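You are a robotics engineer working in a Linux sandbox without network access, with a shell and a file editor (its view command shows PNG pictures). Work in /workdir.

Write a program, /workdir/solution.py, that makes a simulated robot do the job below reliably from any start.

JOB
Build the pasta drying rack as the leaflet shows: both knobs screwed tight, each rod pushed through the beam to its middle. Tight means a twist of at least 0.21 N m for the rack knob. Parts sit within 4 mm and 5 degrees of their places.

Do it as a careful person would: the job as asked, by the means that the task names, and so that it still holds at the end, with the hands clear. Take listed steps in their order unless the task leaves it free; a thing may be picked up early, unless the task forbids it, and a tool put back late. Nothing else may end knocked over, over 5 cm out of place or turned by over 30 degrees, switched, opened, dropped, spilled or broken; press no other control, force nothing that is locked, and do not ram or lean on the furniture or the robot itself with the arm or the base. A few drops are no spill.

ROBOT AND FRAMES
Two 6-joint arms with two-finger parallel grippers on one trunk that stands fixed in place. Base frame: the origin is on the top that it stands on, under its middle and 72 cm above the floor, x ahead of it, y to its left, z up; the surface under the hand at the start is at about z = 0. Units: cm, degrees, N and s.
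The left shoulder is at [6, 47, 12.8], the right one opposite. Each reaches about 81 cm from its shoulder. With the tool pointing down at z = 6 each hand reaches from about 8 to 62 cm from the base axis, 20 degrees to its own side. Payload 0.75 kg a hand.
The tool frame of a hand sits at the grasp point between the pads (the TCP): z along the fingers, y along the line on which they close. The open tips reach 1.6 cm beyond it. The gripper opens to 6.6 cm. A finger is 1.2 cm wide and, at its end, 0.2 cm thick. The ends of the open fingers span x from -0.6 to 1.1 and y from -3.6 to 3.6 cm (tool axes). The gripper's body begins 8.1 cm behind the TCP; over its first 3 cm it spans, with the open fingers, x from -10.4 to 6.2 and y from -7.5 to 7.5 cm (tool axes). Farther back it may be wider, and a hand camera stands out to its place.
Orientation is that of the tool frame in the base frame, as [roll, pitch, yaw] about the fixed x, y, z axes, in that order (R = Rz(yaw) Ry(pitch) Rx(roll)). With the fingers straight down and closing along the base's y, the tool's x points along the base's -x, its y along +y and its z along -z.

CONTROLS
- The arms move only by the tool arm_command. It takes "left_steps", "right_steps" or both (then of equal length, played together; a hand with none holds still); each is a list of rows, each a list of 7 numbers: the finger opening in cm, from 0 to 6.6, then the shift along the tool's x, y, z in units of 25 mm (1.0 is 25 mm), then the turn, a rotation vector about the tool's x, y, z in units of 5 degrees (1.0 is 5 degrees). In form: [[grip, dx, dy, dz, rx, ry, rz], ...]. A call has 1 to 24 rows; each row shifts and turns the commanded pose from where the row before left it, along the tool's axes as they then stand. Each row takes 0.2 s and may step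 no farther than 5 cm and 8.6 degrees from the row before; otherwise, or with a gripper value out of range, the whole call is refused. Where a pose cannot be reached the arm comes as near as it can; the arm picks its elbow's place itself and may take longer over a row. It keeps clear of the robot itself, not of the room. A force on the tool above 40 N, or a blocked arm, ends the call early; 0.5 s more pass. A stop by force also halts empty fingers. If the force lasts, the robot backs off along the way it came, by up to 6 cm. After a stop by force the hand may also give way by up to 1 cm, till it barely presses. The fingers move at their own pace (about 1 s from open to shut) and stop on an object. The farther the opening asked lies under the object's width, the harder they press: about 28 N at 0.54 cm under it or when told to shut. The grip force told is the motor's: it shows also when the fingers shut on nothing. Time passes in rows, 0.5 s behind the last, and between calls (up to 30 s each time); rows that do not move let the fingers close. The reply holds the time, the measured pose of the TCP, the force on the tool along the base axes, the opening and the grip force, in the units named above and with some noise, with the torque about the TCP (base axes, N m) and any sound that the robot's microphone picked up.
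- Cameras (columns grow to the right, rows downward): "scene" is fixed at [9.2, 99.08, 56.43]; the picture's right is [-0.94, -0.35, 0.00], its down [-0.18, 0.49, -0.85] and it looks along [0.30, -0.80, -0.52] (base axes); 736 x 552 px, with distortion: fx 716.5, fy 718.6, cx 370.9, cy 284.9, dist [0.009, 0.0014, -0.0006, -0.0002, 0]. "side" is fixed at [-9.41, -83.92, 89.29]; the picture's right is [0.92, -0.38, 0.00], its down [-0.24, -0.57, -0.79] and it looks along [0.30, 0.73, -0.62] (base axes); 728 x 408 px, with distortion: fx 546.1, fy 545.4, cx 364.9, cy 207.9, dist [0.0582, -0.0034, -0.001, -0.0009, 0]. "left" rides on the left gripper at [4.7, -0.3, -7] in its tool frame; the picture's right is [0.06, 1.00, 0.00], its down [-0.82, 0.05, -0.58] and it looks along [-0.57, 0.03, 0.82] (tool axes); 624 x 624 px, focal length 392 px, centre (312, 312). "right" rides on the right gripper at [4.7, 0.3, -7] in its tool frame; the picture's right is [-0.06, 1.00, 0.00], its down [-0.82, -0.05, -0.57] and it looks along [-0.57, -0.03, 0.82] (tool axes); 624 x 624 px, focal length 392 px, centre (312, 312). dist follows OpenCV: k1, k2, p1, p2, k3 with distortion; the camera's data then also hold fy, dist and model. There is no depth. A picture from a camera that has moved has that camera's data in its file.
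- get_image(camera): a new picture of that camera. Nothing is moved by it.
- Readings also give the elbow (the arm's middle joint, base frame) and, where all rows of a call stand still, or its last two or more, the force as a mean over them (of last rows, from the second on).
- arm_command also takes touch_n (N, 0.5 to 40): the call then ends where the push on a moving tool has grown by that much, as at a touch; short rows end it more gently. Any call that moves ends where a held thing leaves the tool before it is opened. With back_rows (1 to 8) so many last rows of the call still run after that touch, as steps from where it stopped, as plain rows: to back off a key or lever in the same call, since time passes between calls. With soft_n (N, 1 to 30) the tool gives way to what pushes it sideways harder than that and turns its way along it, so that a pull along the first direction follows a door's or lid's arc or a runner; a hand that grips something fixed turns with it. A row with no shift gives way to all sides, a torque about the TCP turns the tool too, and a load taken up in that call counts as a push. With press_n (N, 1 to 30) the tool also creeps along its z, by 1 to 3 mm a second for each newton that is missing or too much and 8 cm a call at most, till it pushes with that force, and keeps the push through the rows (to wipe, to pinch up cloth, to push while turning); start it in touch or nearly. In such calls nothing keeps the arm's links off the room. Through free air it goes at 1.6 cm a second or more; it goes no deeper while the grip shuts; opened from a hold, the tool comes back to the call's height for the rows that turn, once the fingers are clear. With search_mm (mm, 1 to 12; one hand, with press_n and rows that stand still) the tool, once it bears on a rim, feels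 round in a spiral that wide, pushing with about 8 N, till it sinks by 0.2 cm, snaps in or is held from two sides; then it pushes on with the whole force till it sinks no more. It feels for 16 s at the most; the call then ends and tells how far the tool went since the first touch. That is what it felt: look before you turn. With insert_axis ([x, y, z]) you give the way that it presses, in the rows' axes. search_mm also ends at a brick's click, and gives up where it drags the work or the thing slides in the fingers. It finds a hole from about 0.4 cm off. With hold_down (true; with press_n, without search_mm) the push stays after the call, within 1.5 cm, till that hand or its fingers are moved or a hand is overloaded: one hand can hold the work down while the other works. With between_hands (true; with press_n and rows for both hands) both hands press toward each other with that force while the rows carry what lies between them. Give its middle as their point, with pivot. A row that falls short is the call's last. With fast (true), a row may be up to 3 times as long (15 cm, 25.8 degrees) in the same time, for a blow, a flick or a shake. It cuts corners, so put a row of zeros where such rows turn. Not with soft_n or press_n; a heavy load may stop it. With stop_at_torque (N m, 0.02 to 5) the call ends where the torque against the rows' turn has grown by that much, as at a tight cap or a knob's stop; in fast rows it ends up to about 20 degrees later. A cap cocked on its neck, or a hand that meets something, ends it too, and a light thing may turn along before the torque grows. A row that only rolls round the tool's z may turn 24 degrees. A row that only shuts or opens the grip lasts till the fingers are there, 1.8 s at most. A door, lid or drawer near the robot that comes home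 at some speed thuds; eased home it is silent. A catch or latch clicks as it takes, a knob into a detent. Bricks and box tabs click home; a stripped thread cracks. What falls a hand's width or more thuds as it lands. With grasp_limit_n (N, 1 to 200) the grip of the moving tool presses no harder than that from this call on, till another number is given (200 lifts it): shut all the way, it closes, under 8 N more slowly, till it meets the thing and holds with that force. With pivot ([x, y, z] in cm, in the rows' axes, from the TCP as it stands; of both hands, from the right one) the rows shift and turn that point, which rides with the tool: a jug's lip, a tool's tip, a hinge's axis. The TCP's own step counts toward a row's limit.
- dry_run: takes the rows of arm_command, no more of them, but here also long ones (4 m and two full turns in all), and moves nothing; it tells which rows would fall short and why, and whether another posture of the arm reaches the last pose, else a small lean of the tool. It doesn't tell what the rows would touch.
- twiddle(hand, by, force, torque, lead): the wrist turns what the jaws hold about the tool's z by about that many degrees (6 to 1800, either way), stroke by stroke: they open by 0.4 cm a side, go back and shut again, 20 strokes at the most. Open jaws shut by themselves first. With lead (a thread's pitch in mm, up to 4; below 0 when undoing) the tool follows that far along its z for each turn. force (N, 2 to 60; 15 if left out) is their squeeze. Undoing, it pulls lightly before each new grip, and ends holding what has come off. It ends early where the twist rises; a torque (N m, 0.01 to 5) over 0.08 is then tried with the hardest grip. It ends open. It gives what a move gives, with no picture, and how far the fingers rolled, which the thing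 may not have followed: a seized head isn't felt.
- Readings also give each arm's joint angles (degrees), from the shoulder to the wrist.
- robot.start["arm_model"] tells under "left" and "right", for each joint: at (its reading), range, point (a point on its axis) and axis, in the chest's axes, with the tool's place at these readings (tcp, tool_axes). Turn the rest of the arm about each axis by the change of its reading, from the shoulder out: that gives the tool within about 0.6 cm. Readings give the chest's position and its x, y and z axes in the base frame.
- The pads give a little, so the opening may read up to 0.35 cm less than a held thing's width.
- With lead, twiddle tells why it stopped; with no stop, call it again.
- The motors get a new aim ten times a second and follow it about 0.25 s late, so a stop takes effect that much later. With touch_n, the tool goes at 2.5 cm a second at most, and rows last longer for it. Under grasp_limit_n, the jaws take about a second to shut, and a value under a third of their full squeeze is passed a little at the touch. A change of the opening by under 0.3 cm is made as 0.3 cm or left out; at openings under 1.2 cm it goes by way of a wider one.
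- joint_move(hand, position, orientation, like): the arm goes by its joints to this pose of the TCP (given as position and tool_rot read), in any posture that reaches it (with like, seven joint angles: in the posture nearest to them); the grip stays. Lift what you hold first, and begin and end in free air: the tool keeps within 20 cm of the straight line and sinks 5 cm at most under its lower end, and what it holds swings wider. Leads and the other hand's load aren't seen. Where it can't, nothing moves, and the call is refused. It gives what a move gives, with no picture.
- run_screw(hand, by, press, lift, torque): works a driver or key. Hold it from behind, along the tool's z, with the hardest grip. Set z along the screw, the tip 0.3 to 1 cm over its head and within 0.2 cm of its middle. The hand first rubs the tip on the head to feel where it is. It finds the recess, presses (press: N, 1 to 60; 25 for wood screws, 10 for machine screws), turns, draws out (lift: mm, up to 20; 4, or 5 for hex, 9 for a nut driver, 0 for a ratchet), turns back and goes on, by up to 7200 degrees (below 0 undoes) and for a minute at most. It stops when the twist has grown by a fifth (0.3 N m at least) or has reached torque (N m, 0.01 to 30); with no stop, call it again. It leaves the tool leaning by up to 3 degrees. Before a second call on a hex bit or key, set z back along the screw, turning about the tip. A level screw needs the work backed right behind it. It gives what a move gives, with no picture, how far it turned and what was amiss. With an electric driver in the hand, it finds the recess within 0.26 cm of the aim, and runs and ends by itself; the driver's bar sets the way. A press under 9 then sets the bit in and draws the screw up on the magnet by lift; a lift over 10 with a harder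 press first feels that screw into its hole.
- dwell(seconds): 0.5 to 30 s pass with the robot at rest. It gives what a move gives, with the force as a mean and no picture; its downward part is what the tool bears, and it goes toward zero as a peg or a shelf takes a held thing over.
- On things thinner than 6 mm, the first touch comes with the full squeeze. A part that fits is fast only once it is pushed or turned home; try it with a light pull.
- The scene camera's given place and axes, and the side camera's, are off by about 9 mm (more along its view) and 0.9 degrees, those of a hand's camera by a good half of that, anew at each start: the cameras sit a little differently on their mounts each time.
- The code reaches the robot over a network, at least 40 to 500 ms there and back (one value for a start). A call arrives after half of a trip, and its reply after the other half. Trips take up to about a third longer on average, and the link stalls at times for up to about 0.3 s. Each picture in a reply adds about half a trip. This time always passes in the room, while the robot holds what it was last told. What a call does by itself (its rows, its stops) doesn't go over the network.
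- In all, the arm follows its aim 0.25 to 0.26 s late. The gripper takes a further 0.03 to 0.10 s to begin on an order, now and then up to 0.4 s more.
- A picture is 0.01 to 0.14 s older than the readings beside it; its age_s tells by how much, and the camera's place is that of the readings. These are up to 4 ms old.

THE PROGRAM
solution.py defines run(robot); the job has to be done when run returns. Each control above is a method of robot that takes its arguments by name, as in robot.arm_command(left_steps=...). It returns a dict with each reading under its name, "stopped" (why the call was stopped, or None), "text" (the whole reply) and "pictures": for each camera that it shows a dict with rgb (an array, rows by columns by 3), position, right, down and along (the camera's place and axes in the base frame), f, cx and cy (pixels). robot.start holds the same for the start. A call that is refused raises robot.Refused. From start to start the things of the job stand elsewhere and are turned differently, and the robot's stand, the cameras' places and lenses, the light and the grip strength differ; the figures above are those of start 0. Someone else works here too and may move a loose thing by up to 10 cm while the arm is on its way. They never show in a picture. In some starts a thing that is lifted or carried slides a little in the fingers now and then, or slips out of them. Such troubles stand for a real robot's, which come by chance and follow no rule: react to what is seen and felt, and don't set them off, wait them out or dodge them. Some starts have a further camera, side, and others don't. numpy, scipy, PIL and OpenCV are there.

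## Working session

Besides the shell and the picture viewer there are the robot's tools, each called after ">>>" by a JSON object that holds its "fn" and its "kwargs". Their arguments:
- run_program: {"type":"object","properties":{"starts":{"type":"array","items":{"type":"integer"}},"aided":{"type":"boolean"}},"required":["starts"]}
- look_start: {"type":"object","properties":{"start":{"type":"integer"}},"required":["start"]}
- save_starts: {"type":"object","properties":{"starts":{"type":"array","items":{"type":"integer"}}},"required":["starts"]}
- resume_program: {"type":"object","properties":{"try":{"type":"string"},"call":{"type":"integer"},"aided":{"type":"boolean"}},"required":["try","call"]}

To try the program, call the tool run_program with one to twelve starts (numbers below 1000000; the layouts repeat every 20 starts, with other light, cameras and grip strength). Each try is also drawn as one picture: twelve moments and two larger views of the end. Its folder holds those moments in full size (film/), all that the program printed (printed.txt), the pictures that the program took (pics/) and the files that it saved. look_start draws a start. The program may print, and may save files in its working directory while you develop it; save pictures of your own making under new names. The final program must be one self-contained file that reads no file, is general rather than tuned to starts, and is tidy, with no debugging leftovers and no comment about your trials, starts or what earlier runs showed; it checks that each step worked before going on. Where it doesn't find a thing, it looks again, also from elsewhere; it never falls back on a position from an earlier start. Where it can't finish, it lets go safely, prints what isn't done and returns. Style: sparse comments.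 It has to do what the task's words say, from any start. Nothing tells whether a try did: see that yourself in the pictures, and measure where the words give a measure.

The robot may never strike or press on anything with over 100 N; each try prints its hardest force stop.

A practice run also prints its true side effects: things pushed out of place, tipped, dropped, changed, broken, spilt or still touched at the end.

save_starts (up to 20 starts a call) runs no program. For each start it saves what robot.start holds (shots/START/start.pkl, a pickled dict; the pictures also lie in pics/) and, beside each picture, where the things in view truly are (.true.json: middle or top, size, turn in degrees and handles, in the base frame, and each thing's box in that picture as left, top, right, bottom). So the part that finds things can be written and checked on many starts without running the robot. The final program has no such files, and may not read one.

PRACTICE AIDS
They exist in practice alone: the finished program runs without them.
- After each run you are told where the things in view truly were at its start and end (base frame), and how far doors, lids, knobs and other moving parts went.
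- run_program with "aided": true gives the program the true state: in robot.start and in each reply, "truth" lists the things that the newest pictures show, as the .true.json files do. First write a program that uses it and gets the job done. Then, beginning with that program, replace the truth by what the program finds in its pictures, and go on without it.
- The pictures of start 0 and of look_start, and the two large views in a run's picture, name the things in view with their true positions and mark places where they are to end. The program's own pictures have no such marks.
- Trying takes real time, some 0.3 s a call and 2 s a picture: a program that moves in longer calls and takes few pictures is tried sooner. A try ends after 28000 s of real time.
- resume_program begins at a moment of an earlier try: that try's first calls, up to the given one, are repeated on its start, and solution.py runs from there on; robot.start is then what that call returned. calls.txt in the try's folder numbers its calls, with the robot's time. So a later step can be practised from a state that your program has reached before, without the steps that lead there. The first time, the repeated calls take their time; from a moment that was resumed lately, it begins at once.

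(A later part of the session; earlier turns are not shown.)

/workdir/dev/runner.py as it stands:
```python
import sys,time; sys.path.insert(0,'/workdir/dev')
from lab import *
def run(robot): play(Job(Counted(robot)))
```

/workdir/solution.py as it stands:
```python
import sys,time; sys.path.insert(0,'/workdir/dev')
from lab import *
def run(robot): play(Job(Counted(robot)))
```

```bash
cd /workdir; cp dev/runner.py solution.py; cat > dev/r.sh <<'E'
#!/bin/bash
# usage: r.sh RUN  - one line of events per start
for d in $(ls -d /workdir/runs/$1_start* | sort -t t -k3 -n); do echo "--- ${d##*start}: $(grep -E "^(the |rod |calib|find|bring|a shifted|GAVE|CRASH|ALL|SOUND|real|Not done|The rack)|SLIP|blocked" $d/printed.txt | cut -c1-110 | uniq -c | sed 's/^ *1 //; s/^ *//' | head -${2:-9} | tr '\n' '|')"; done
E
chmod +x dev/r.sh
```

```text
(no output)
```

>>> {"fn": "run_program", "kwargs": {"starts": [1,4,6,9,10,12,13,15,17,19], "aided": true}}

```text
start 1: the program ran to its end; ended at 685 s after 336 calls; force stops 0; side effects: none; picture: runs/041_start1/film.png
truly, at the start (base frame, cm): drying rack base middle [36.1, 35.0, 1.3], turned -92.0 degrees; drilled beam middle [47.6, 35.5, 1.4], turned -92.0 degrees; rack post middle [26.9, 62.8, 1.1], turned -79.0 degrees; rack post middle [35.0, 54.2, 1.1], turned -90.0 degrees; drying rod middle [36.7, 9.4, 1.7], turned -100.0 degrees; drying rod middle [35.3, 5.6, 1.7], turned -100.0 degrees; drying rod middle [35.1, 1.6, 1.7], turned -100.0 degrees; drying rod middle [34.8, -2.4, 1.7], turned -100.0 degrees; drying rod middle [33.4, -6.2, 1.7], turned -100.0 degrees; drying rod middle [32.9, -10.2, 1.7], turned -100.0 degrees; drying rod middle [31.7, -14.0, 1.7], turned -100.0 degrees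; rack knob middle [21.5, 41.0, 1.2], turned -57.0 degrees; rack knob middle [19.3, 26.6, 1.2], turned 83.0 degrees; pasta press stand middle [36.0, -41.0, 5.5], turned -90.0 degrees; spindle holder middle [36.0, -58.0, 1.8], turned -90.0 degrees; press handle middle [23.0, -45.0, 1.0], turned -90.0 degrees
truly, at the end (base frame, cm): drying rack base middle [36.2, 35.0, 1.3], turned -92.0 degrees; drilled beam middle [47.6, 35.5, 1.4], turned -92.0 degrees; rack post middle [35.7, 21.0, 13.5], turned 178.0 degrees; rack post middle [20.8, 54.3, 1.1], turned 163.0 degrees; drying rod middle [36.7, 9.4, 1.7], turned -100.0 degrees; drying rod middle [35.3, 5.6, 1.7], turned -100.0 degrees; drying rod middle [35.1, 1.6, 1.7], turned -100.0 degrees; drying rod middle [34.8, -2.4, 1.7], turned -100.0 degrees; drying rod middle [33.4, -6.2, 1.7], turned -100.0 degrees; drying rod middle [32.9, -10.2, 1.7], turned -100.0 degrees; drying rod middle [31.7, -14.0, 1.7], turned -100.0 degrees; rack knob middle [21.5, 41.0, 1.2], turned -57.0 degrees; rack knob middle [19.3, 26.6, 1.2], turned 83.0 degrees; press barrel middle [32.0, -24.5, 4.8], turned -90.0 degrees; bronze pasta die middle [23.5, -24.0, 0.8], turned 0.0 degrees; press piston middle [23.0, -32.0, 1.3], turned 0.0 degrees

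start 4: the program ran to its end; ended at 2842 s after 1410 calls; force stops 0; side effects: none; picture: runs/041_start4/film.png
truly, at the start (base frame, cm): drying rack base middle [35.1, 12.7, 1.3], turned 87.0 degrees; drilled beam middle [46.5, 13.3, 1.4], turned -85.0 degrees; rack post middle [41.0, 43.9, 1.1], turned -93.0 degrees; rack post middle [33.7, 33.4, 1.1], turned -85.0 degrees; drying rod middle [34.9, -8.9, 1.7], turned -83.0 degrees; drying rod middle [34.7, -12.9, 1.7], turned -83.0 degrees; drying rod middle [35.7, -16.8, 1.7], turned -83.0 degrees; drying rod middle [36.5, -20.8, 1.7], turned -83.0 degrees; drying rod middle [36.3, -24.8, 1.7], turned -83.0 degrees; drying rod middle [36.9, -28.8, 1.7], turned -83.0 degrees; drying rod middle [36.9, -32.8, 1.7], turned -83.0 degrees; rack knob middle [20.9, 4.5, 1.2], turned -61.0 degrees; rack knob middle [22.9, 13.5, 1.2], turned 108.0 degrees; rod rest middle [36.0, -20.9, 1.0], turned -83.0 degrees; drying rack leaflet middle [64.0, 10.3, 11.8], turned -86.0 degrees; press barrel middle [32.0, -44.5, 4.8], turned -90.0 degrees
truly, at the end (base frame, cm): drying rack base middle [35.1, 12.6, 1.3], turned 87.0 degrees; drilled beam middle [46.5, 13.3, 1.4], turned -85.0 degrees; rack post middle [38.5, 53.9, 1.1], turned -109.0 degrees; rack post middle [34.5, -1.3, 13.5], turned 177.0 degrees; drying rod middle [34.9, -8.9, 1.7], turned -83.0 degrees; drying rod middle [34.7, -12.9, 1.7], turned -83.0 degrees; drying rod middle [35.7, -16.8, 1.7], turned -83.0 degrees; drying rod middle [36.5, -20.8, 1.7], turned -83.0 degrees; drying rod middle [36.3, -24.8, 1.7], turned -83.0 degrees; drying rod middle [36.9, -28.8, 1.7], turned -83.0 degrees; drying rod middle [36.9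, -32.8, 1.7], turned -83.0 degrees; rack knob middle [20.9, 4.5, 1.2], turned -61.0 degrees; rack knob middle [22.9, 13.5, 1.2], turned 108.0 degrees; rod rest middle [36.0, -20.9, 1.0], turned -83.0 degrees; press barrel middle [32.0, -44.5, 4.8], turned -90.0 degrees; bronze pasta die middle [23.5, -44.0, 0.8], turned 0.0 degrees

start 6: the program ran to its end; ended at 1959 s after 1037 calls; force stops 0; side effects: none; picture: runs/041_start6/film.png
truly, at the start (base frame, cm): drying rack base middle [34.2, 22.9, 1.3], turned -89.0 degrees; drilled beam middle [45.6, 23.8, 1.4], turned 89.0 degrees; rack post middle [29.9, 51.5, 1.1], turned -103.0 degrees; rack post middle [35.8, 43.6, 1.1], turned -89.0 degrees; drying rod middle [19.3, -2.3, 1.7], turned -80.0 degrees; drying rod middle [19.3, -6.4, 1.7], turned -80.0 degrees; drying rod middle [20.5, -10.2, 1.7], turned -80.0 degrees; drying rod middle [21.6, -14.1, 1.7], turned -80.0 degrees; drying rod middle [21.6, -18.1, 1.7], turned -80.0 degrees; drying rod middle [22.5, -22.0, 1.7], turned -80.0 degrees; drying rod middle [22.7, -26.1, 1.7], turned -80.0 degrees; rack knob middle [11.6, 17.6, 1.2], turned 37.0 degrees; rack knob middle [23.6, 27.4, 1.2], turned 158.0 degrees; rod rest middle [21.1, -14.2, 1.0], turned -80.0 degrees; press barrel middle [32.0, -34.5, 4.8], turned -90.0 degrees; bronze pasta die middle [23.5, -34.0, 0.8], turned 0.0 degrees
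truly, at the end (base frame, cm): drying rack base middle [50.4, 1.4, 1.3], turned -64.0 degrees; drilled beam middle [50.3, 1.4, 23.9], turned 116.0 degrees; rack post middle [56.5, -11.2, 13.5], turned -155.0 degrees; rack post middle [44.3, 13.9, 13.5], turned -155.0 degrees; drying rod middle [42.7, 9.6, 23.8], turned -63.0 degrees; drying rod middle [19.3, -6.3, 1.7], turned -80.0 degrees; drying rod middle [20.5, -10.2, 1.7], turned -80.0 degrees; drying rod middle [21.6, -14.0, 1.7], turned -80.0 degrees; drying rod middle [21.6, -18.1, 1.7], turned -80.0 degrees; drying rod middle [22.5, -22.0, 1.7], turned -80.0 degrees; drying rod middle [22.7, -26.0, 1.7], turned -80.0 degrees; rack knob middle [44.3, 13.9, 26.5], turned -104.0 degrees; rack knob middle [56.5, -11.2, 26.5], turned -109.0 degrees; press barrel middle [32.0, -34.5, 4.8], turned -90.0 degrees; bronze pasta die middle [23.5, -34.0, 0.8], turned 0.0 degrees; rod rest middle [21.1, -14.2, 1.0], turned -80.0 degrees

start 9: the program ran to its end; ended at 2542 s after 1071 calls; force stops 0; side effects: dr rod2 is still touched; picture: runs/041_start9/film.png
truly, at the start (base frame, cm): drying rack base middle [31.8, 14.7, 1.3], turned -90.0 degrees; drilled beam middle [48.3, 6.0, 1.4], turned -93.0 degrees; rack post middle [30.2, 39.8, 1.1], turned -96.0 degrees; rack post middle [35.5, 34.7, 1.1], turned -90.0 degrees; drying rod middle [31.4, -9.5, 1.7], turned -91.0 degrees; drying rod middle [30.6, -13.5, 1.7], turned -91.0 degrees; drying rod middle [31.0, -17.5, 1.7], turned -91.0 degrees; drying rod middle [31.3, -21.5, 1.7], turned -91.0 degrees; drying rod middle [30.5, -25.5, 1.7], turned -91.0 degrees; drying rod middle [30.7, -29.5, 1.7], turned -91.0 degrees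; drying rod middle [30.1, -33.5, 1.7], turned -91.0 degrees; rack knob middle [21.6, 13.9, 1.2], turned 126.0 degrees; rack knob middle [17.0, 2.6, 1.2], turned -137.0 degrees; rod rest middle [30.8, -21.6, 1.0], turned -91.0 degrees; drying rack leaflet middle [65.1, 13.0, 11.8], turned -88.0 degrees; press barrel middle [32.0, -44.5, 4.8], turned -90.0 degrees
truly, at the end (base frame, cm): drying rack base middle [27.2, 2.5, 1.3], turned -178.0 degrees; drilled beam middle [27.2, 2.2, 23.9], turned -178.0 degrees; rack post middle [13.2, 1.7, 13.5], turned 92.0 degrees; rack post middle [41.1, 2.8, 13.5], turned 92.0 degrees; drying rod middle [38.0, 3.1, 23.9], turned -178.0 degrees; drying rod middle [34.4, 2.2, 23.9], turned -178.0 degrees; drying rod middle [24.5, -14.6, 20.4], turned -114.0 degrees; drying rod middle [31.3, -21.4, 1.7], turned -92.0 degrees; drying rod middle [30.5, -25.4, 1.7], turned -92.0 degrees; drying rod middle [30.6, -29.4, 1.7], turned -92.0 degrees; drying rod middle [29.9, -33.4, 1.7], turned -92.0 degrees; rack knob middle [13.2, 1.5, 26.5], turned -96.0 degrees; rack knob middle [41.1, 2.6, 26.5], turned -34.0 degrees; rod rest middle [30.8, -21.5, 1.0], turned -92.0 degrees; press barrel middle [32.0, -44.5, 4.8], turned -90.0 degrees; pasta dough middle [42.0, -44.0, 3.5], turned 0.0 degrees

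start 10: the program ran to its end; ended at 1814 s after 973 calls; force stops 0; side effects: none; picture: runs/041_start10/film.png
truly, at the start (base frame, cm): drying rack base middle [30.2, 13.4, 1.3], turned -87.0 degrees; drilled beam middle [42.5, 15.0, 1.4], turned -99.0 degrees; rack post middle [27.0, 41.3, 1.1], turned -82.0 degrees; rack post middle [34.3, 34.4, 1.1], turned -90.0 degrees; drying rod middle [27.6, -10.4, 1.7], turned -104.0 degrees; drying rod middle [25.9, -14.1, 1.7], turned -104.0 degrees; drying rod middle [25.4, -18.1, 1.7], turned -104.0 degrees; drying rod middle [24.8, -22.1, 1.7], turned -104.0 degrees; drying rod middle [23.1, -25.8, 1.7], turned -104.0 degrees; drying rod middle [22.3, -29.7, 1.7], turned -104.0 degrees; drying rod middle [20.9, -33.5, 1.7], turned -104.0 degrees; rack knob middle [18.7, 18.0, 1.2], turned 74.0 degrees; rack knob middle [16.9, 26.0, 1.2], turned -145.0 degrees; rod rest middle [24.3, -22.1, 1.0], turned -104.0 degrees; drying rack leaflet middle [64.9, 10.2, 11.8], turned -91.0 degrees; press barrel middle [32.0, -44.5, 4.8], turned -90.0 degrees
truly, at the end (base frame, cm): drying rack base middle [37.7, 19.9, 5.5], turned -66.0 degrees; drilled beam middle [56.3, 28.1, 15.7], turned -66.0 degrees; rack post middle [53.4, 11.5, 11.0], turned -157.0 degrees; rack post middle [42.1, 37.1, 11.0], turned -157.0 degrees; drying rod middle [54.4, 39.2, 10.7], turned -56.0 degrees; drying rod middle [55.3, 35.6, 11.0], turned -56.0 degrees; drying rod middle [56.9, 32.4, 10.9], turned -76.0 degrees; drying rod middle [24.8, -22.0, 1.7], turned -104.0 degrees; drying rod middle [23.1, -25.7, 1.7], turned -104.0 degrees; drying rod middle [22.4, -29.6, 1.7], turned -104.0 degrees; drying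 rod middle [20.9, -33.4, 1.7], turned -104.0 degrees; rack knob middle [52.8, 41.8, 16.9], turned -77.0 degrees; rack knob middle [64.0, 16.2, 16.8], turned 1.0 degrees; rod rest middle [24.3, -21.9, 1.0], turned -104.0 degrees; press barrel middle [32.0, -44.5, 4.8], turned -90.0 degrees; bronze pasta die middle [23.5, -44.0, 0.8], turned 0.0 degrees

start 12: the program ran to its end; ended at 2447 s after 1166 calls; force stops 0; side effects: dr rod3 is still touched; picture: runs/041_start12/film.png
truly, at the start (base frame, cm): drying rack base middle [30.5, 20.1, 1.3], turned -90.0 degrees; drilled beam middle [41.4, 22.9, 1.4], turned -92.0 degrees; rack post middle [28.7, 52.6, 1.1], turned -109.0 degrees; rack post middle [30.2, 43.5, 1.1], turned -91.0 degrees; drying rod middle [25.7, -2.6, 1.7], turned -89.0 degrees; drying rod middle [25.1, -6.6, 1.7], turned -89.0 degrees; drying rod middle [25.6, -10.6, 1.7], turned -89.0 degrees; drying rod middle [26.1, -14.6, 1.7], turned -89.0 degrees; drying rod middle [25.5, -18.6, 1.7], turned -89.0 degrees; drying rod middle [25.8, -22.6, 1.7], turned -89.0 degrees; drying rod middle [25.3, -26.6, 1.7], turned -89.0 degrees; rack knob middle [21.2, 36.7, 1.2], turned -53.0 degrees; rack knob middle [15.9, 28.0, 1.2], turned -59.0 degrees; pasta press stand middle [31.0, -51.0, 5.5], turned -90.0 degrees; pasta dough middle [37.0, -34.0, 3.5], turned 0.0 degrees; press barrel middle [27.0, -34.5, 4.8], turned -90.0 degrees
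truly, at the end (base frame, cm): drying rack base middle [30.6, 26.4, 1.3], turned -91.0 degrees; drilled beam middle [30.7, 26.9, 24.2], turned -91.0 degrees; rack post middle [30.3, 12.6, 14.0], turned 178.0 degrees; rack post middle [30.9, 40.6, 13.5], turned 177.0 degrees; drying rod middle [30.9, 37.6, 23.9], turned -91.0 degrees; drying rod middle [30.8, 34.0, 24.0], turned -91.0 degrees; drying rod middle [30.9, 30.4, 24.1], turned -91.0 degrees; drying rod middle [14.8, 27.0, 22.7], turned -90.0 degrees; drying rod middle [25.4, -17.9, 1.7], turned -89.0 degrees; drying rod middle [25.7, -21.9, 1.7], turned -89.0 degrees; drying rod middle [25.2, -25.9, 1.7], turned -89.0 degrees; rack knob middle [30.3, 12.9, 27.0], turned -13.0 degrees; rack knob middle [31.0, 40.9, 26.5], turned 110.0 degrees; press barrel middle [27.0, -34.5, 4.8], turned -90.0 degrees; pasta dough middle [37.0, -34.0, 3.5], turned 0.0 degrees; bronze pasta die middle [18.5, -34.0, 0.8], turned 0.0 degrees

start 13: the program ran to its end; ended at 1949 s after 948 calls; force stops 0; side effects: dr rod4 is still touched; picture: runs/041_start13/film.png
truly, at the start (base frame, cm): drying rack base middle [30.6, 11.3, 1.3], turned -97.0 degrees; drilled beam middle [44.6, 16.0, 1.4], turned -83.0 degrees; rack post middle [39.8, 39.4, 1.1], turned -93.0 degrees; rack post middle [35.5, 34.7, 1.1], turned -90.0 degrees; drying rod middle [26.2, -11.9, 1.7], turned -90.0 degrees; drying rod middle [25.5, -15.9, 1.7], turned -90.0 degrees; drying rod middle [26.0, -19.9, 1.7], turned -90.0 degrees; drying rod middle [26.3, -23.9, 1.7], turned -90.0 degrees; drying rod middle [25.6, -27.9, 1.7], turned -90.0 degrees; drying rod middle [25.8, -31.9, 1.7], turned -90.0 degrees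; drying rod middle [25.2, -35.9, 1.7], turned -90.0 degrees; rack knob middle [28.1, 48.7, 1.2], turned -149.0 degrees; rack knob middle [18.2, 18.8, 1.2], turned -1.0 degrees; rod rest middle [25.8, -24.0, 1.0], turned -90.0 degrees; drying rack leaflet middle [63.7, 7.9, 11.8], turned -92.0 degrees; press barrel middle [32.0, -44.5, 4.8], turned -90.0 degrees
truly, at the end (base frame, cm): drying rack base middle [32.1, 23.8, 1.3], turned -97.0 degrees; drilled beam middle [32.4, 23.8, 23.9], turned -97.0 degrees; rack post middle [30.5, 9.9, 13.5], turned 173.0 degrees; rack post middle [34.0, 37.6, 13.5], turned 172.0 degrees; drying rod middle [33.6, 34.5, 23.9], turned -97.0 degrees; drying rod middle [33.6, 30.9, 23.9], turned 82.0 degrees; drying rod middle [32.8, 27.4, 23.9], turned -98.0 degrees; drying rod middle [32.6, 23.7, 23.9], turned -100.0 degrees; drying rod middle [17.4, 21.9, 23.2], turned -96.0 degrees; drying rod middle [26.4, -32.1, 1.7], turned -90.0 degrees; drying rod middle [25.9, -36.0, 1.7], turned -90.0 degrees; rack knob middle [30.7, 9.9, 26.5], turned -84.0 degrees; rack knob middle [34.2, 37.6, 26.5], turned -176.0 degrees; rod rest middle [26.4, -24.0, 1.0], turned -90.0 degrees; press barrel middle [32.0, -44.5, 4.8], turned -90.0 degrees; bronze pasta die middle [23.5, -44.0, 0.8], turned 0.0 degrees

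start 15: the program ran to its end; ended at 2332 s after 1005 calls; force stops 0; side effects: none; picture: runs/041_start15/film.png
truly, at the start (base frame, cm): drying rack base middle [32.2, 18.9, 1.3], turned -82.0 degrees; drilled beam middle [47.1, 19.0, 1.4], turned -84.0 degrees; rack post middle [42.4, 48.7, 1.1], turned -105.0 degrees; rack post middle [34.0, 39.3, 1.1], turned -94.0 degrees; drying rod middle [28.3, -5.2, 1.7], turned -72.0 degrees; drying rod middle [28.9, -9.2, 1.7], turned -72.0 degrees; drying rod middle [30.6, -12.9, 1.7], turned -72.0 degrees; drying rod middle [32.3, -16.6, 1.7], turned -72.0 degrees; drying rod middle [32.8, -20.6, 1.7], turned -72.0 degrees; drying rod middle [34.3, -24.3, 1.7], turned -72.0 degrees; drying rod middle [35.0, -28.3, 1.7], turned -72.0 degrees; rack knob middle [13.5, 19.0, 1.2], turned 34.0 degrees; rack knob middle [18.2, 5.9, 1.2], turned -105.0 degrees; rod rest middle [31.8, -16.8, 1.0], turned -72.0 degrees; press barrel middle [32.0, -39.5, 4.8], turned -90.0 degrees; pasta dough middle [42.0, -39.0, 3.5], turned 0.0 degrees
truly, at the end (base frame, cm): drying rack base middle [30.9, 26.4, 1.3], turned -83.0 degrees; drilled beam middle [30.8, 26.3, 23.9], turned -83.0 degrees; rack post middle [32.6, 12.5, 13.5], turned -173.0 degrees; rack post middle [29.1, 40.3, 13.5], turned -174.0 degrees; drying rod middle [28.4, 36.9, 23.8], turned -83.0 degrees; drying rod middle [28.6, 33.3, 23.8], turned -82.0 degrees; drying rod middle [30.6, -12.7, 1.7], turned -72.0 degrees; drying rod middle [32.2, -16.4, 1.7], turned -72.0 degrees; drying rod middle [32.7, -20.4, 1.7], turned -72.0 degrees; drying rod middle [34.2, -24.2, 1.7], turned -72.0 degrees; drying rod middle [34.9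, -28.2, 1.7], turned -72.0 degrees; rack knob middle [32.6, 12.5, 26.5], turned -93.0 degrees; rack knob middle [29.1, 40.3, 26.5], turned 76.0 degrees; press barrel middle [32.0, -39.5, 4.8], turned -90.0 degrees; rod rest middle [31.7, -16.7, 1.0], turned -72.0 degrees; bronze pasta die middle [23.5, -39.0, 0.8], turned 0.0 degrees

start 17: the program ran to its end; ended at 1578 s after 792 calls; force stops 0; side effects: none; picture: runs/041_start17/film.png
truly, at the start (base frame, cm): drying rack base middle [33.9, 15.9, 1.3], turned -88.0 degrees; drilled beam middle [46.5, 15.9, 1.4], turned -96.0 degrees; rack post middle [33.6, 48.2, 1.1], turned -99.0 degrees; rack post middle [27.1, 39.1, 1.1], turned -89.0 degrees; drying rod middle [38.5, -6.4, 1.7], turned -99.0 degrees; drying rod middle [37.2, -10.2, 1.7], turned -99.0 degrees; drying rod middle [37.1, -14.2, 1.7], turned -99.0 degrees; drying rod middle [36.9, -18.3, 1.7], turned -99.0 degrees; drying rod middle [35.6, -22.1, 1.7], turned -99.0 degrees; drying rod middle [35.2, -26.1, 1.7], turned -99.0 degrees; drying rod middle [34.1, -30.0, 1.7], turned -99.0 degrees; rack knob middle [8.8, 24.2, 1.2], turned -92.0 degrees; rack knob middle [23.7, 0.4, 1.2], turned 132.0 degrees; rod rest middle [36.4, -18.3, 1.0], turned -99.0 degrees; press barrel middle [32.0, -39.5, 4.8], turned -90.0 degrees; pasta dough middle [42.0, -39.0, 3.5], turned 0.0 degrees
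truly, at the end (base frame, cm): drying rack base middle [31.5, 17.1, 1.3], turned -81.0 degrees; drilled beam middle [31.5, 17.0, 23.9], turned -82.0 degrees; rack post middle [33.6, 3.2, 13.5], turned -171.0 degrees; rack post middle [29.5, 30.9, 13.5], turned -172.0 degrees; drying rod middle [38.5, -6.4, 1.7], turned -99.0 degrees; drying rod middle [37.2, -10.2, 1.7], turned -99.0 degrees; drying rod middle [37.1, -14.2, 1.7], turned -99.0 degrees; drying rod middle [36.9, -18.3, 1.7], turned -99.0 degrees; drying rod middle [35.6, -22.1, 1.7], turned -99.0 degrees; drying rod middle [35.2, -26.1, 1.7], turned -99.0 degrees; drying rod middle [34.1, -30.0, 1.7], turned -99.0 degrees; rack knob middle [8.6, 24.3, 1.2], turned -97.0 degrees; rack knob middle [23.7, 0.4, 1.2], turned 132.0 degrees; press barrel middle [32.0, -39.5, 4.8], turned -90.0 degrees; rod rest middle [36.4, -18.3, 1.0], turned -99.0 degrees; bronze pasta die middle [23.5, -39.0, 0.8], turned 0.0 degrees

start 19: the program ran to its end; ended at 1775 s after 858 calls; force stops 0; side effects: dr rod2 is still touched; picture: runs/041_start19/film.png
truly, at the start (base frame, cm): drying rack base middle [30.4, 10.6, 1.3], turned -87.0 degrees; drilled beam middle [44.0, 15.5, 1.4], turned 93.0 degrees; rack post middle [30.8, 43.7, 1.1], turned -70.0 degrees; rack post middle [35.5, 34.7, 1.1], turned -90.0 degrees; drying rod middle [35.3, -9.0, 1.7], turned -89.0 degrees; drying rod middle [34.7, -13.0, 1.7], turned -89.0 degrees; drying rod middle [35.3, -17.0, 1.7], turned -89.0 degrees; drying rod middle [35.8, -21.0, 1.7], turned -89.0 degrees; drying rod middle [35.2, -25.0, 1.7], turned -89.0 degrees; drying rod middle [35.5, -29.0, 1.7], turned -89.0 degrees; drying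 rod middle [35.1, -33.0, 1.7], turned -89.0 degrees; rack knob middle [14.3, 9.1, 1.2], turned -62.0 degrees; rack knob middle [20.2, -4.7, 1.2], turned -108.0 degrees; rod rest middle [35.3, -21.1, 1.0], turned -89.0 degrees; drying rack leaflet middle [62.5, 16.7, 11.8], turned -90.0 degrees; press barrel middle [32.0, -44.5, 4.8], turned -90.0 degrees
truly, at the end (base frame, cm): drying rack base middle [29.6, 24.5, 1.3], turned -88.0 degrees; drilled beam middle [29.6, 24.5, 23.9], turned 92.0 degrees; rack post middle [30.1, 10.5, 13.5], turned -178.0 degrees; rack post middle [29.1, 38.5, 13.5], turned -179.0 degrees; drying rod middle [28.8, 35.2, 23.8], turned -88.0 degrees; drying rod middle [29.4, 31.7, 23.8], turned -88.0 degrees; drying rod middle [13.6, 27.6, 23.1], turned -89.0 degrees; drying rod middle [35.8, -20.8, 1.7], turned -89.0 degrees; drying rod middle [35.1, -24.8, 1.7], turned -89.0 degrees; drying rod middle [35.4, -28.8, 1.7], turned -89.0 degrees; drying rod middle [35.0, -32.8, 1.7], turned -89.0 degrees; rack knob middle [30.1, 10.5, 26.5], turned 87.0 degrees; rack knob middle [29.1, 38.5, 26.5], turned 79.0 degrees; rod rest middle [35.3, -20.9, 1.0], turned -89.0 degrees; press barrel middle [32.0, -44.5, 4.8], turned -90.0 degrees; bronze pasta die middle [23.5, -44.0, 0.8], turned 0.0 degrees
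```

```bash
cd /workdir; dev/r.sh 041
```

```text
--- 1: 3 the left post: cannot see how the post sits in the hand|f122   blocked 3.31 [-0.05 -0.15 -5.17  1.32  1.29  2.72]|the left post: something blocks the left hand|the left post: the left arm did not get to [38. 51. 34.]|the left post: the left arm did not get to [39. 52. 34.]|the left post: the left arm did not get to [38. 51. 34.]|the left post: the left arm did not get to [38. 50. 34.]|GAVE UP the left post|real 685 cpu 31 t 685.2 |
--- 4: the right post: cannot see how the post sits in the hand|the right post: the post does not go in|8 the left post: there is no post that can be taken|GAVE UP the left post|real 2281 cpu 246 t 2841.9 |
--- 6: 5 rod 1: the rack is not where it was|rod 1: the base is not to be seen|rod 1: the left arm did not get to [36. 14. 22.]|rod 1: the left arm did not get to [38. 14. 40.]|GAVE UP rod 1|real 1909 cpu 88 t 1958.9 |
--- 9: 2 rod 2: the rack is not where it was|STOPPED arm_command 682 stopped in row 10 (left hand): the arm was blocked (hand on something outside); |rod 2: the left arm did not get to [35. 23. 21.]|rod 2: the rack is not where it was|2 rod 2: not right yet|rod 2: the left camera finds no place to look from|rod 3: there is no room to hand a rod over|rod 3: the rod is not where it was|6 rod 3: there is no room to lay the rod down|
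--- 10: rod 1: not right yet|3 rod 2: not right yet|2 rod 3: the rack is not where it was|6 rod 3: the base is not to be seen|GAVE UP rod 3|real 1805 cpu 65 t 1813.6 |
--- 12: the right post: the post is not where it was|7 the left post: the post is not where it was|the right knob: the left arm did not get to [30. 10. 31.]|the right knob: no clear way for the left arm|2 rod 1: not right yet|rod 4: cannot see how the rod sits in the hand|rod 4: the rack is not where it was|rod 4: the left arm did not get to [24. -9. 19.]|rod 4: the rack is not where it was|
--- 13: f96   SLIP rod t 1085.0 [ 26.28 -10.28  20.54]|rod 2: the rod slipped out of the left hand|2 rod 2: not right yet|2 rod 3: not right yet|rod 4: not right yet|rod 5: the rack is not where it was|7 rod 5: there is no room to lay the rod down|GAVE UP rod 5|real 1912 cpu 64 t 1949.2 |
--- 15: rod 1: the rod is not where it was|8 rod 2: not right yet|GAVE UP rod 2|real 2165 cpu 60 t 2332.0 |
--- 17: the beam: the rack is not where it was|the beam: the base is not to be seen|3 the right knob: the stud is out of reach|the right knob: the knob is not where it was|3 the right knob: the stud is out of reach|the right knob: the knob is not where it was|GAVE UP the right knob|real 1347 cpu 80 t 1578.1 |
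--- 19: 5 rod 1: not right yet|rod 2: the rod is not where it was|rod 3: the rack is not where it was|7 rod 3: there is no room to lay the rod down|GAVE UP rod 3|real 1708 cpu 60 t 1774.7 |
```

```bash
cd /workdir; wc -l src/*.py; cat src/a_geometry.py src/b_shapes.py src/c_vision.py
```

```text
   90 src/a_geometry.py
  118 src/b_shapes.py
  173 src/c_vision.py
   69 src/c_zfinding.py
  226 src/d_arm.py
  148 src/d_planning.py
  304 src/e_cell.py
  448 src/f_job.py
 1576 total
"""Builds the pasta drying rack: posts, beam, knobs, rods. Lengths in cm, angles in degrees."""
import contextlib
import itertools

import cv2
import numpy as np
from scipy.linalg import block_diag
from scipy.spatial.transform import Rotation

X, Y, Z = np.eye(3)
DOWN = np.diag([-1.0, 1.0, -1.0])
inv = np.linalg.inv
norm = np.linalg.norm


class Trouble(Exception):
    """A step did not work and may be tried again."""


def unit(v):
    return v / np.maximum(norm(v, axis=-1, keepdims=True), 1e-9)


def rot(vector):
    return cv2.Rodrigues(np.radians(np.asarray(vector, float)))[0]


def turn_of(R):
    return Rotation.from_matrix(R).as_rotvec(degrees=True)


def pose(R=None, p=(0, 0, 0)):
    M = np.eye(4)
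    M[:3, :3] = np.eye(3) if R is None else R
    M[:3, 3] = p
    return M


def shift(*p):
    return pose(None, np.ravel(p))


def twist(x):
    return pose(rot(x[3:]), x[:3])


def untwist(M):
    return np.r_[M[:3, 3], turn_of(M[:3, :3])]


def apply(M, P):
    return np.asarray(P) @ M[:3, :3].T + M[:3, 3]


def blend(A, B, s):
    return pose(rot(s * turn_of(B[:3, :3] @ A[:3, :3].T)) @ A[:3, :3], A[:3, 3] + s * (B - A)[:3, 3])


def square(R):
    u, _, v = np.linalg.svd(R)
    return u @ v


def heading(v):
    return np.degrees(np.arctan2(v[1], v[0]))


def angle(a, b):
    return np.degrees(np.arctan2(norm(np.cross(a, b)), np.dot(a, b)))


def swing(a, b):
    """The least rotation that takes one direction to another."""
    return rot(unit(np.cross(a, b)) * angle(a, b))


def about(point, R):
    return pose(R, point - R @ point)


def spin(axis, degrees):
    """Rotation matrices about a base axis, for an array of angles."""
    a = np.radians(degrees)
    i, j = (axis + 1) % 3, (axis + 2) % 3
    R = np.zeros(np.shape(a) + (3, 3))
    R[..., axis, axis] = 1
    R[..., i, i] = R[..., j, j] = np.cos(a)
    R[..., j, i] = np.sin(a)
    R[..., i, j] = -np.sin(a)
    return R


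# Outlines. A row holds: point, tangent, the normals of the two faces that meet, rounding, kind.

WOOD, SOCKET, HOLE, RED, PLAIN = range(5)


def edge(a, b, rounding, n1, n2, kind, step=0.4):
    count = max(4, int(norm(b - a) / step))
    points = a + np.outer((np.arange(count) + 0.5) / count, b - a)
    return np.hstack([points, np.tile(np.r_[unit(b - a), n1, n2, rounding, kind], (count, 1))])


def box_outline(size, rounding, centre=(0, 0, 0)):
    half, axes, rows = np.array(size) / 2 - rounding, np.eye(3), []
    for k, s, t in itertools.product(range(3), (-1, 1), (-1, 1)):
        n1, n2 = s * axes[k - 1], t * axes[k - 2]
        middle, along = centre + half * (n1 + n2), half * axes[k]
        rows.append(edge(middle - along, middle + along, rounding, n1, n2, WOOD, 0.4 if half[k] > 3 else 0.2))
    return np.vstack(rows)


def socket_outline(centre):
    rows = []
    for n in (X, -X, Y, -Y):
        middle, along = centre - n * 1.33 - Z * 0.2, np.cross(n, Z) * 0.9
        rows.append(edge(middle - along, middle + along, 0.2, Z, n, SOCKET, 0.15))
    return np.vstack(rows)


def ring(centre, axis, radius, kind, rounding=0.0, count=16):
    u = unit(np.cross(axis, [0.3, 0.5, 0.8]))
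    a = np.arange(count) * 2 * np.pi / count
    out = np.outer(np.cos(a), u) + np.outer(np.sin(a), np.cross(axis, u))
    return np.hstack([centre + radius * out, np.cross(axis, out), np.tile(axis, (count, 1)),
                      -out if kind == HOLE else out, np.tile([rounding, kind], (count, 1))])


def cylinder_outline(a, b, radius, kind, step=0.4):
    return np.vstack([edge(a, b, radius, 0 * X, 0 * X, kind, step), edge(b, a, radius, 0 * X, 0 * X, kind, step)])


def placed(M, rows):
    return np.hstack([apply(M, rows[:, :3]), rows[:, 3:12] @ np.kron(np.eye(3), M[:3, :3].T), rows[:, 12:]])


def contour(rows, eye):
    """The outline's points as seen from eye, their outward normals, and which of them show."""
    point, tangent, n1, n2, rounding, kind = rows[:, :3], rows[:, 3:6], rows[:, 6:9], rows[:, 9:12], rows[:, 12], rows[:, 13]
    sight = unit(eye - point)
    out = unit(np.cross(tangent, sight))
    out[np.sum(out * (n2 + n1 * (kind != HOLE)[:, None]), 1) < 0] *= -1
    face1, face2 = np.sum(sight * n1, 1), np.sum(sight * n2, 1)
    shows = (np.sum(out * n1, 1) > -0.01) & (np.sum(out * n2, 1) > -0.01)
    shows = np.where(kind == HOLE, face1 > 0.72, shows)
    shows &= (kind != SOCKET) | (face1 > 0.3) & (face2 < -0.1)
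    return point + rounding[:, None] * out, out, shows


SOCKET_Y, SOCKET_DEPTH = 14.0, 2.1
POST_LENGTH, STUD_LENGTH = 22.0, 3.9
HOLE_YS = 3.6 * np.arange(-3, 4)
ROD_LENGTH = 24.0

SIZES = {"base": (11, 32, 2.6), "beam": (2.8, 32, 2.8), "post": (2.2, 2.2, POST_LENGTH),
         "rod": (ROD_LENGTH, 1, 1), "knob": (3, 3, 2.4)}
OUTLINES = {
    "base": np.vstack([box_outline(SIZES["base"], 0.4)] +
                      [socket_outline(s * SOCKET_Y * Y + 1.3 * Z) for s in (-1, 1)]),
    "beam": np.vstack([box_outline(SIZES["beam"], 0.2)] +
                      [ring(s * SOCKET_Y * Y + 1.29 * n, n, 0.365, HOLE) for s in (-1, 1) for n in (Z, -Z)] +
                      [ring(y * Y + 1.285 * n, n, 0.535, HOLE) for y in HOLE_YS for n in (X, -X)]),
    "post": box_outline(SIZES["post"], 0.15),
    "rod": np.vstack([cylinder_outline(-11.8 * X, 11.8 * X, 0.5, WOOD)] +
                     [ring(11.9 * n, n, 0.4, WOOD, 0.1, 24) for n in (X, -X)]),
    "knob": np.vstack([ring(0.84 * Z, Z, 1.09, RED, 0.38, 48), ring(-0.08 * Z, -Z, 1.09, RED, 0.38, 48),
                       cylinder_outline(-0.08 * Z, 0.84 * Z, 1.47, RED, 0.2)]),
}


class Part:
    """A rigid part. Its place is kept in the frame of its holder: an arm, another part, or none."""

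    def __init__(self, kind, place):
        self.kind, self.place, self.holder, self.origin = kind, place, None, None
        self.half, self.outline = np.array(SIZES[kind]) / 2, OUTLINES[kind]

    @property
    def pose(self):
        return self.holder.pose @ self.place if self.holder else self.place

    @pose.setter
    def pose(self, M):
        self.place = inv(self.holder.pose) @ M if self.holder else M

    @property
    def box(self):
        stud = Z * STUD_LENGTH / 2 * (self.kind == "post")
        return self.pose @ shift(stud), self.half + stud

    @property
    def ghost(self):
        """Last known in mid-air, with nothing to hold it."""
        return not self.holder and self.place[2, 3] > 6

    def hand_to(self, holder):
        M = self.pose
        self.holder = holder
        self.pose = M

    def lines_up(self, eye, points):
        """Which points of its own frame are seen behind this part, and which against it."""
        ray = points - eye
        ray[np.abs(ray) < 1e-9] = 1e-9
        t = (np.array([-1, 1])[:, None, None] * (self.half + 0.1) - eye) / ray
        enter, leave = t.min(0).max(1), t.max(0).min(1)
        hit, nearer = (enter < leave) & (leave > 0), enter < 1 - 0.3 / norm(ray, axis=1)
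        return hit & nearer, hit & ~nearer


# Seeing

# One finger as the hand camera sees it, in the tool's frame with y counted from its pad.
FINGER = np.array([[0.8, 0, 1.65], [-0.2, 0, 1.65], [-2.2, 0.5, -5.5], [-2.2, 0.5, -9],
                   [-2.2, 12, -9], [1.4, 12, -2.4], [1.4, 3.0, -2.4], [0.8, 0.2, 1.65]])


def sample(image, pixels):
    pixels = pixels.astype(np.float32)
    return cv2.remap(image, pixels[..., 0], pixels[..., 1], cv2.INTER_LINEAR)


class View:
    """One picture of a hand camera."""

    def __init__(self, arm, picture):
        self.arm, self.joints, self.rgb = arm, arm.read_joints, picture["rgb"]
        self.tool, self.width, self.pose = arm.tool, arm.width, arm.tool @ arm.mount
        self.focus, self.centre = picture["f"], np.array([picture["cx"], picture["cy"]]) - 0.5
        self.colour = cv2.GaussianBlur(self.rgb.astype(np.float32), (0, 0), 0.7)
        red, green, blue = cv2.split(self.colour)
        self.grey, self.red = (red + green + blue) / 3, (red - green) / (red + green + 20)
        self.hue = (red - green) / np.maximum(red - blue, 1)
        warmth = (red - blue) / (red + blue + 20) + np.interp(red, [120, 200, 225, 250], [-0.13, -0.07, -0.07, 0.03])
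        self.wood = (np.clip(warmth / 0.14, 0, 1) * np.clip((arm.wood_hue + 0.16 - self.hue) / 0.06, 0, 1)).astype(np.float32)
        self.free = self.clear_of_fingers(arm)

    def clear_of_fingers(self, arm):
        free = np.ones(self.grey.shape, np.uint8)
        for side in (-1, 1):
            corners = self.project(apply(arm.tool, (FINGER + Y * arm.width / 2) * [1, side, 1]))
            cv2.fillPoly(free, [corners.round().astype(np.int32)], 0)
        margin = 9 if arm.calibrated else 41
        return cv2.erode(free, np.ones((margin, margin), np.uint8)).astype(np.float32)

    def pixels(self, P):
        return self.focus * P[..., :2] / np.maximum(P[..., 2:], 0.5) + self.centre

    def project(self, points):
        return self.pixels(apply(inv(self.pose), points))

    def rays(self, pixels):
        flat = (np.asarray(pixels, float) - self.centre) / self.focus
        return unit(np.concatenate([flat, np.ones_like(flat[..., :1])], -1) @ self.pose[:3, :3].T)

    def seek(self, pixels, normals, kinds, reach):
        """Offsets along the normals to the picture's edges; where one was found; where one could be."""
        offsets = np.arange(-reach - 3, reach + 3.01, 0.5)
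        grid = pixels[:, None] + normals[:, None] * offsets[:, None]
        across = normals[:, None, ::-1] * [1, -1]

        def profile(image):
            return sum(sample(image, grid + k * across) for k in (-1, 0, 1)) / 3

        def fall(values, span=3):
            return np.roll(values, span, 1) - np.roll(values, -span, 1)

        colour, wood = profile(self.colour), profile(self.wood)
        shade = fall(np.log(colour.mean(2) + 20))
        shadowed = 0.8 * np.minimum(np.abs(shade), 0.45) * np.roll(wood, 3, 1)
        coarse = np.select([kinds[:, None] == kind for kind in (WOOD, RED, PLAIN)],
                           [fall(wood) + shadowed, 2.5 * fall(profile(self.red)), 2 * np.abs(shade)], 1.5 * shade)
        free = sample(self.free, grid) > 0.99
        free &= np.roll(free, 6, 1) & np.roll(free, -6, 1) & (np.abs(offsets) <= reach)
        rows = np.arange(len(pixels))
        k = np.argmax(coarse * free * np.exp(-0.5 * (offsets / (0.8 * reach)) ** 2), 1)
        open_view = free[:, len(offsets) // 2]
        found = open_view & free[rows, k] & (coarse[rows, k] > 0.2)
        step = fall(colour, 4)[rows, k]
        fine = np.sum(fall(colour, 2) * (step - 0.9 * step.mean(1, keepdims=True))[:, None], 2)
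        k = np.argmax(np.where(np.abs(np.arange(len(offsets)) - k[:, None]) <= 3, fine, -1e9), 1)
        k = np.clip(k, 1, len(offsets) - 2)
        before, peak, after = (fine[rows, k + d] for d in (-1, 0, 1))
        found &= (peak > before) & (peak >= after)
        return offsets[k] + 0.25 * (before - after) / np.where(found, before - 2 * peak + after, -1), found, open_view

    def relative(self, part):
        """The part's pose in the camera's frame."""
        return inv(self.arm.mount) @ part.place if part.holder is self.arm else inv(self.pose) @ part.pose

    def edges_of(self, part, others, reach):
        """The part's outline rows with an edge point, these points, their normals, and how many were sought."""
        M = self.relative(part)
        points, out, shows = contour(part.outline, inv(M)[:3, 3])
        P, kinds = apply(M, points), part.outline[:, 13].copy()
        shows &= (P[:, 2] > 2) & np.all(np.abs(self.pixels(P) - self.centre) < self.centre - 3, 1)
        if not shows.any():
            return part.outline[:0], P[:0, :2], P[:0, :2], 0
        for other in others:
            if other is not part:
                back = inv(self.relative(other))
                behind, against = other.lines_up(back[:3, 3], apply(back, P))
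                shows &= ~behind
                kinds[against & (kinds == WOOD)] = PLAIN
        rows, P, out, kinds = part.outline[shows], P[shows], out[shows] @ M[:3, :3].T, kinds[shows]
        if not len(rows):
            return rows, P[:, :2], P[:, :2], 0
        pixels = self.pixels(P)
        normals = unit(self.pixels(P + 0.01 * rows[:, 3:6] @ M[:3, :3].T) - pixels)[:, ::-1] * [1, -1]
        normals[np.sum((self.pixels(P + 0.01 * out) - pixels) * normals, 1) < 0] *= -1
        offsets, found, open_view = self.seek(pixels, normals, kinds, reach)
        found &= (kinds != PLAIN) | (reach < 9)
        sought = np.sum(open_view & (kinds != PLAIN) & (kinds != HOLE) | found)
        return rows[found], (pixels + normals * offsets[:, None])[found], normals[found], sought


def misfit(view, part, rows, targets, normals):
    """Distances of the outline from its edge points, and their slopes for a twist of part and camera."""
    M = view.relative(part)
    points = contour(rows, inv(M)[:3, 3])[0]
    P = apply(M, points)
    depth = np.maximum(P[:, 2:], 0.5)
    slope = view.focus / depth * np.c_[normals, -np.sum(normals * P[:, :2] / depth, 1)]
    local = slope @ M[:3, :3]
    return (np.sum((view.pixels(P) - targets) * normals, 1), np.c_[local, np.radians(np.cross(points, local))],
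            -np.c_[slope, np.radians(np.cross(P, slope))] * (part.holder is not view.arm))


FIXED = (1e-4,) * 6
STEADY = (0.04,) * 3 + (0.06,) * 3


def spread_about(frame, part, spread):
    """The covariance, in the part's frame, of shifts and turns that are independent in another frame."""
    M = inv(part.pose) @ frame
    carry = np.kron(np.eye(2), M[:3, :3])
    carry[:3, 3:] = np.radians(np.cross(M[:3, 3], M[:3, :3].T).T)
    return carry @ np.diag(np.square(spread)) @ carry.T


class Fit:
    """Moves parts and cameras, each within its spread, till the outlines lie on the pictures' edges."""

    def __init__(self, views, spreads, others=(), reaches=(12, 8, 5, 3, 3)):
        parts = [thing for thing in spreads if thing not in views]
        things = parts + list(views)
        priors = [thing.pose for thing in things]
        spreads = [spreads.get(thing, STEADY) for thing in things]
        weights = block_diag(*[inv(s if np.ndim(s) == 2 else np.diag(np.square(s))) for s in spreads])
        others = list(dict.fromkeys([*parts, *others]))
        members = [(i, member) for i, part in enumerate(parts) for member in others
                   if member is part or member.holder is part and member not in parts and member.kind != "rod"]
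        for reach in reaches:
            found = [(i, j, member, *view.edges_of(member, others, reach))
                     for i, member in members for j, view in enumerate(views, len(parts))]
            found = [entry for entry in found if entry[-1]]
            for scale in np.array([0.8, 0.4, 0.25, 0.17]) * reach:
                drift = np.concatenate([untwist(inv(prior) @ thing.pose) for prior, thing in zip(priors, things)])
                hessian, gradient = weights.copy(), weights @ drift
                self.matched, self.expected = {p: [p.outline[:0]] for p in others}, dict.fromkeys(others, 0)
                for i, j, member, rows, targets, normals, expected in found:
                    own = rows if member is parts[i] else placed(member.place, rows)
                    error, *slopes = misfit(things[j], parts[i], own, targets, normals)
                    slopes, block = np.hstack(slopes), np.r_[6 * i:6 * i + 6, 6 * j:6 * j + 6]
                    weight = 1 / (1 + (error / scale) ** 2) ** 2 / (1 + scale ** 2)
                    hessian[np.ix_(block, block)] += slopes.T @ (slopes * weight[:, None])
                    gradient[block] += slopes.T @ (weight * error)
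                    self.matched[member].append(rows[np.abs(error) < 1.0])
                    self.expected[member] += expected
                steps = np.linalg.solve(hessian, -gradient).reshape(-1, 6)
                for thing, M in [(thing, thing.pose @ twist(x)) for thing, x in zip(things, steps)]:
                    thing.pose = M
        self.matched = {p: np.vstack(rows) for p, rows in self.matched.items()}
        covariance = inv(hessian)
        self.covariance = {thing: covariance[6 * i:6 * i + 6, 6 * i:6 * i + 6] for i, thing in enumerate(things)}

    def share(self, part):
        return len(self.matched[part]) / max(self.expected[part], 30)

    def doubt(self, part):
        return np.sqrt(np.diag(self.covariance[part]))
```

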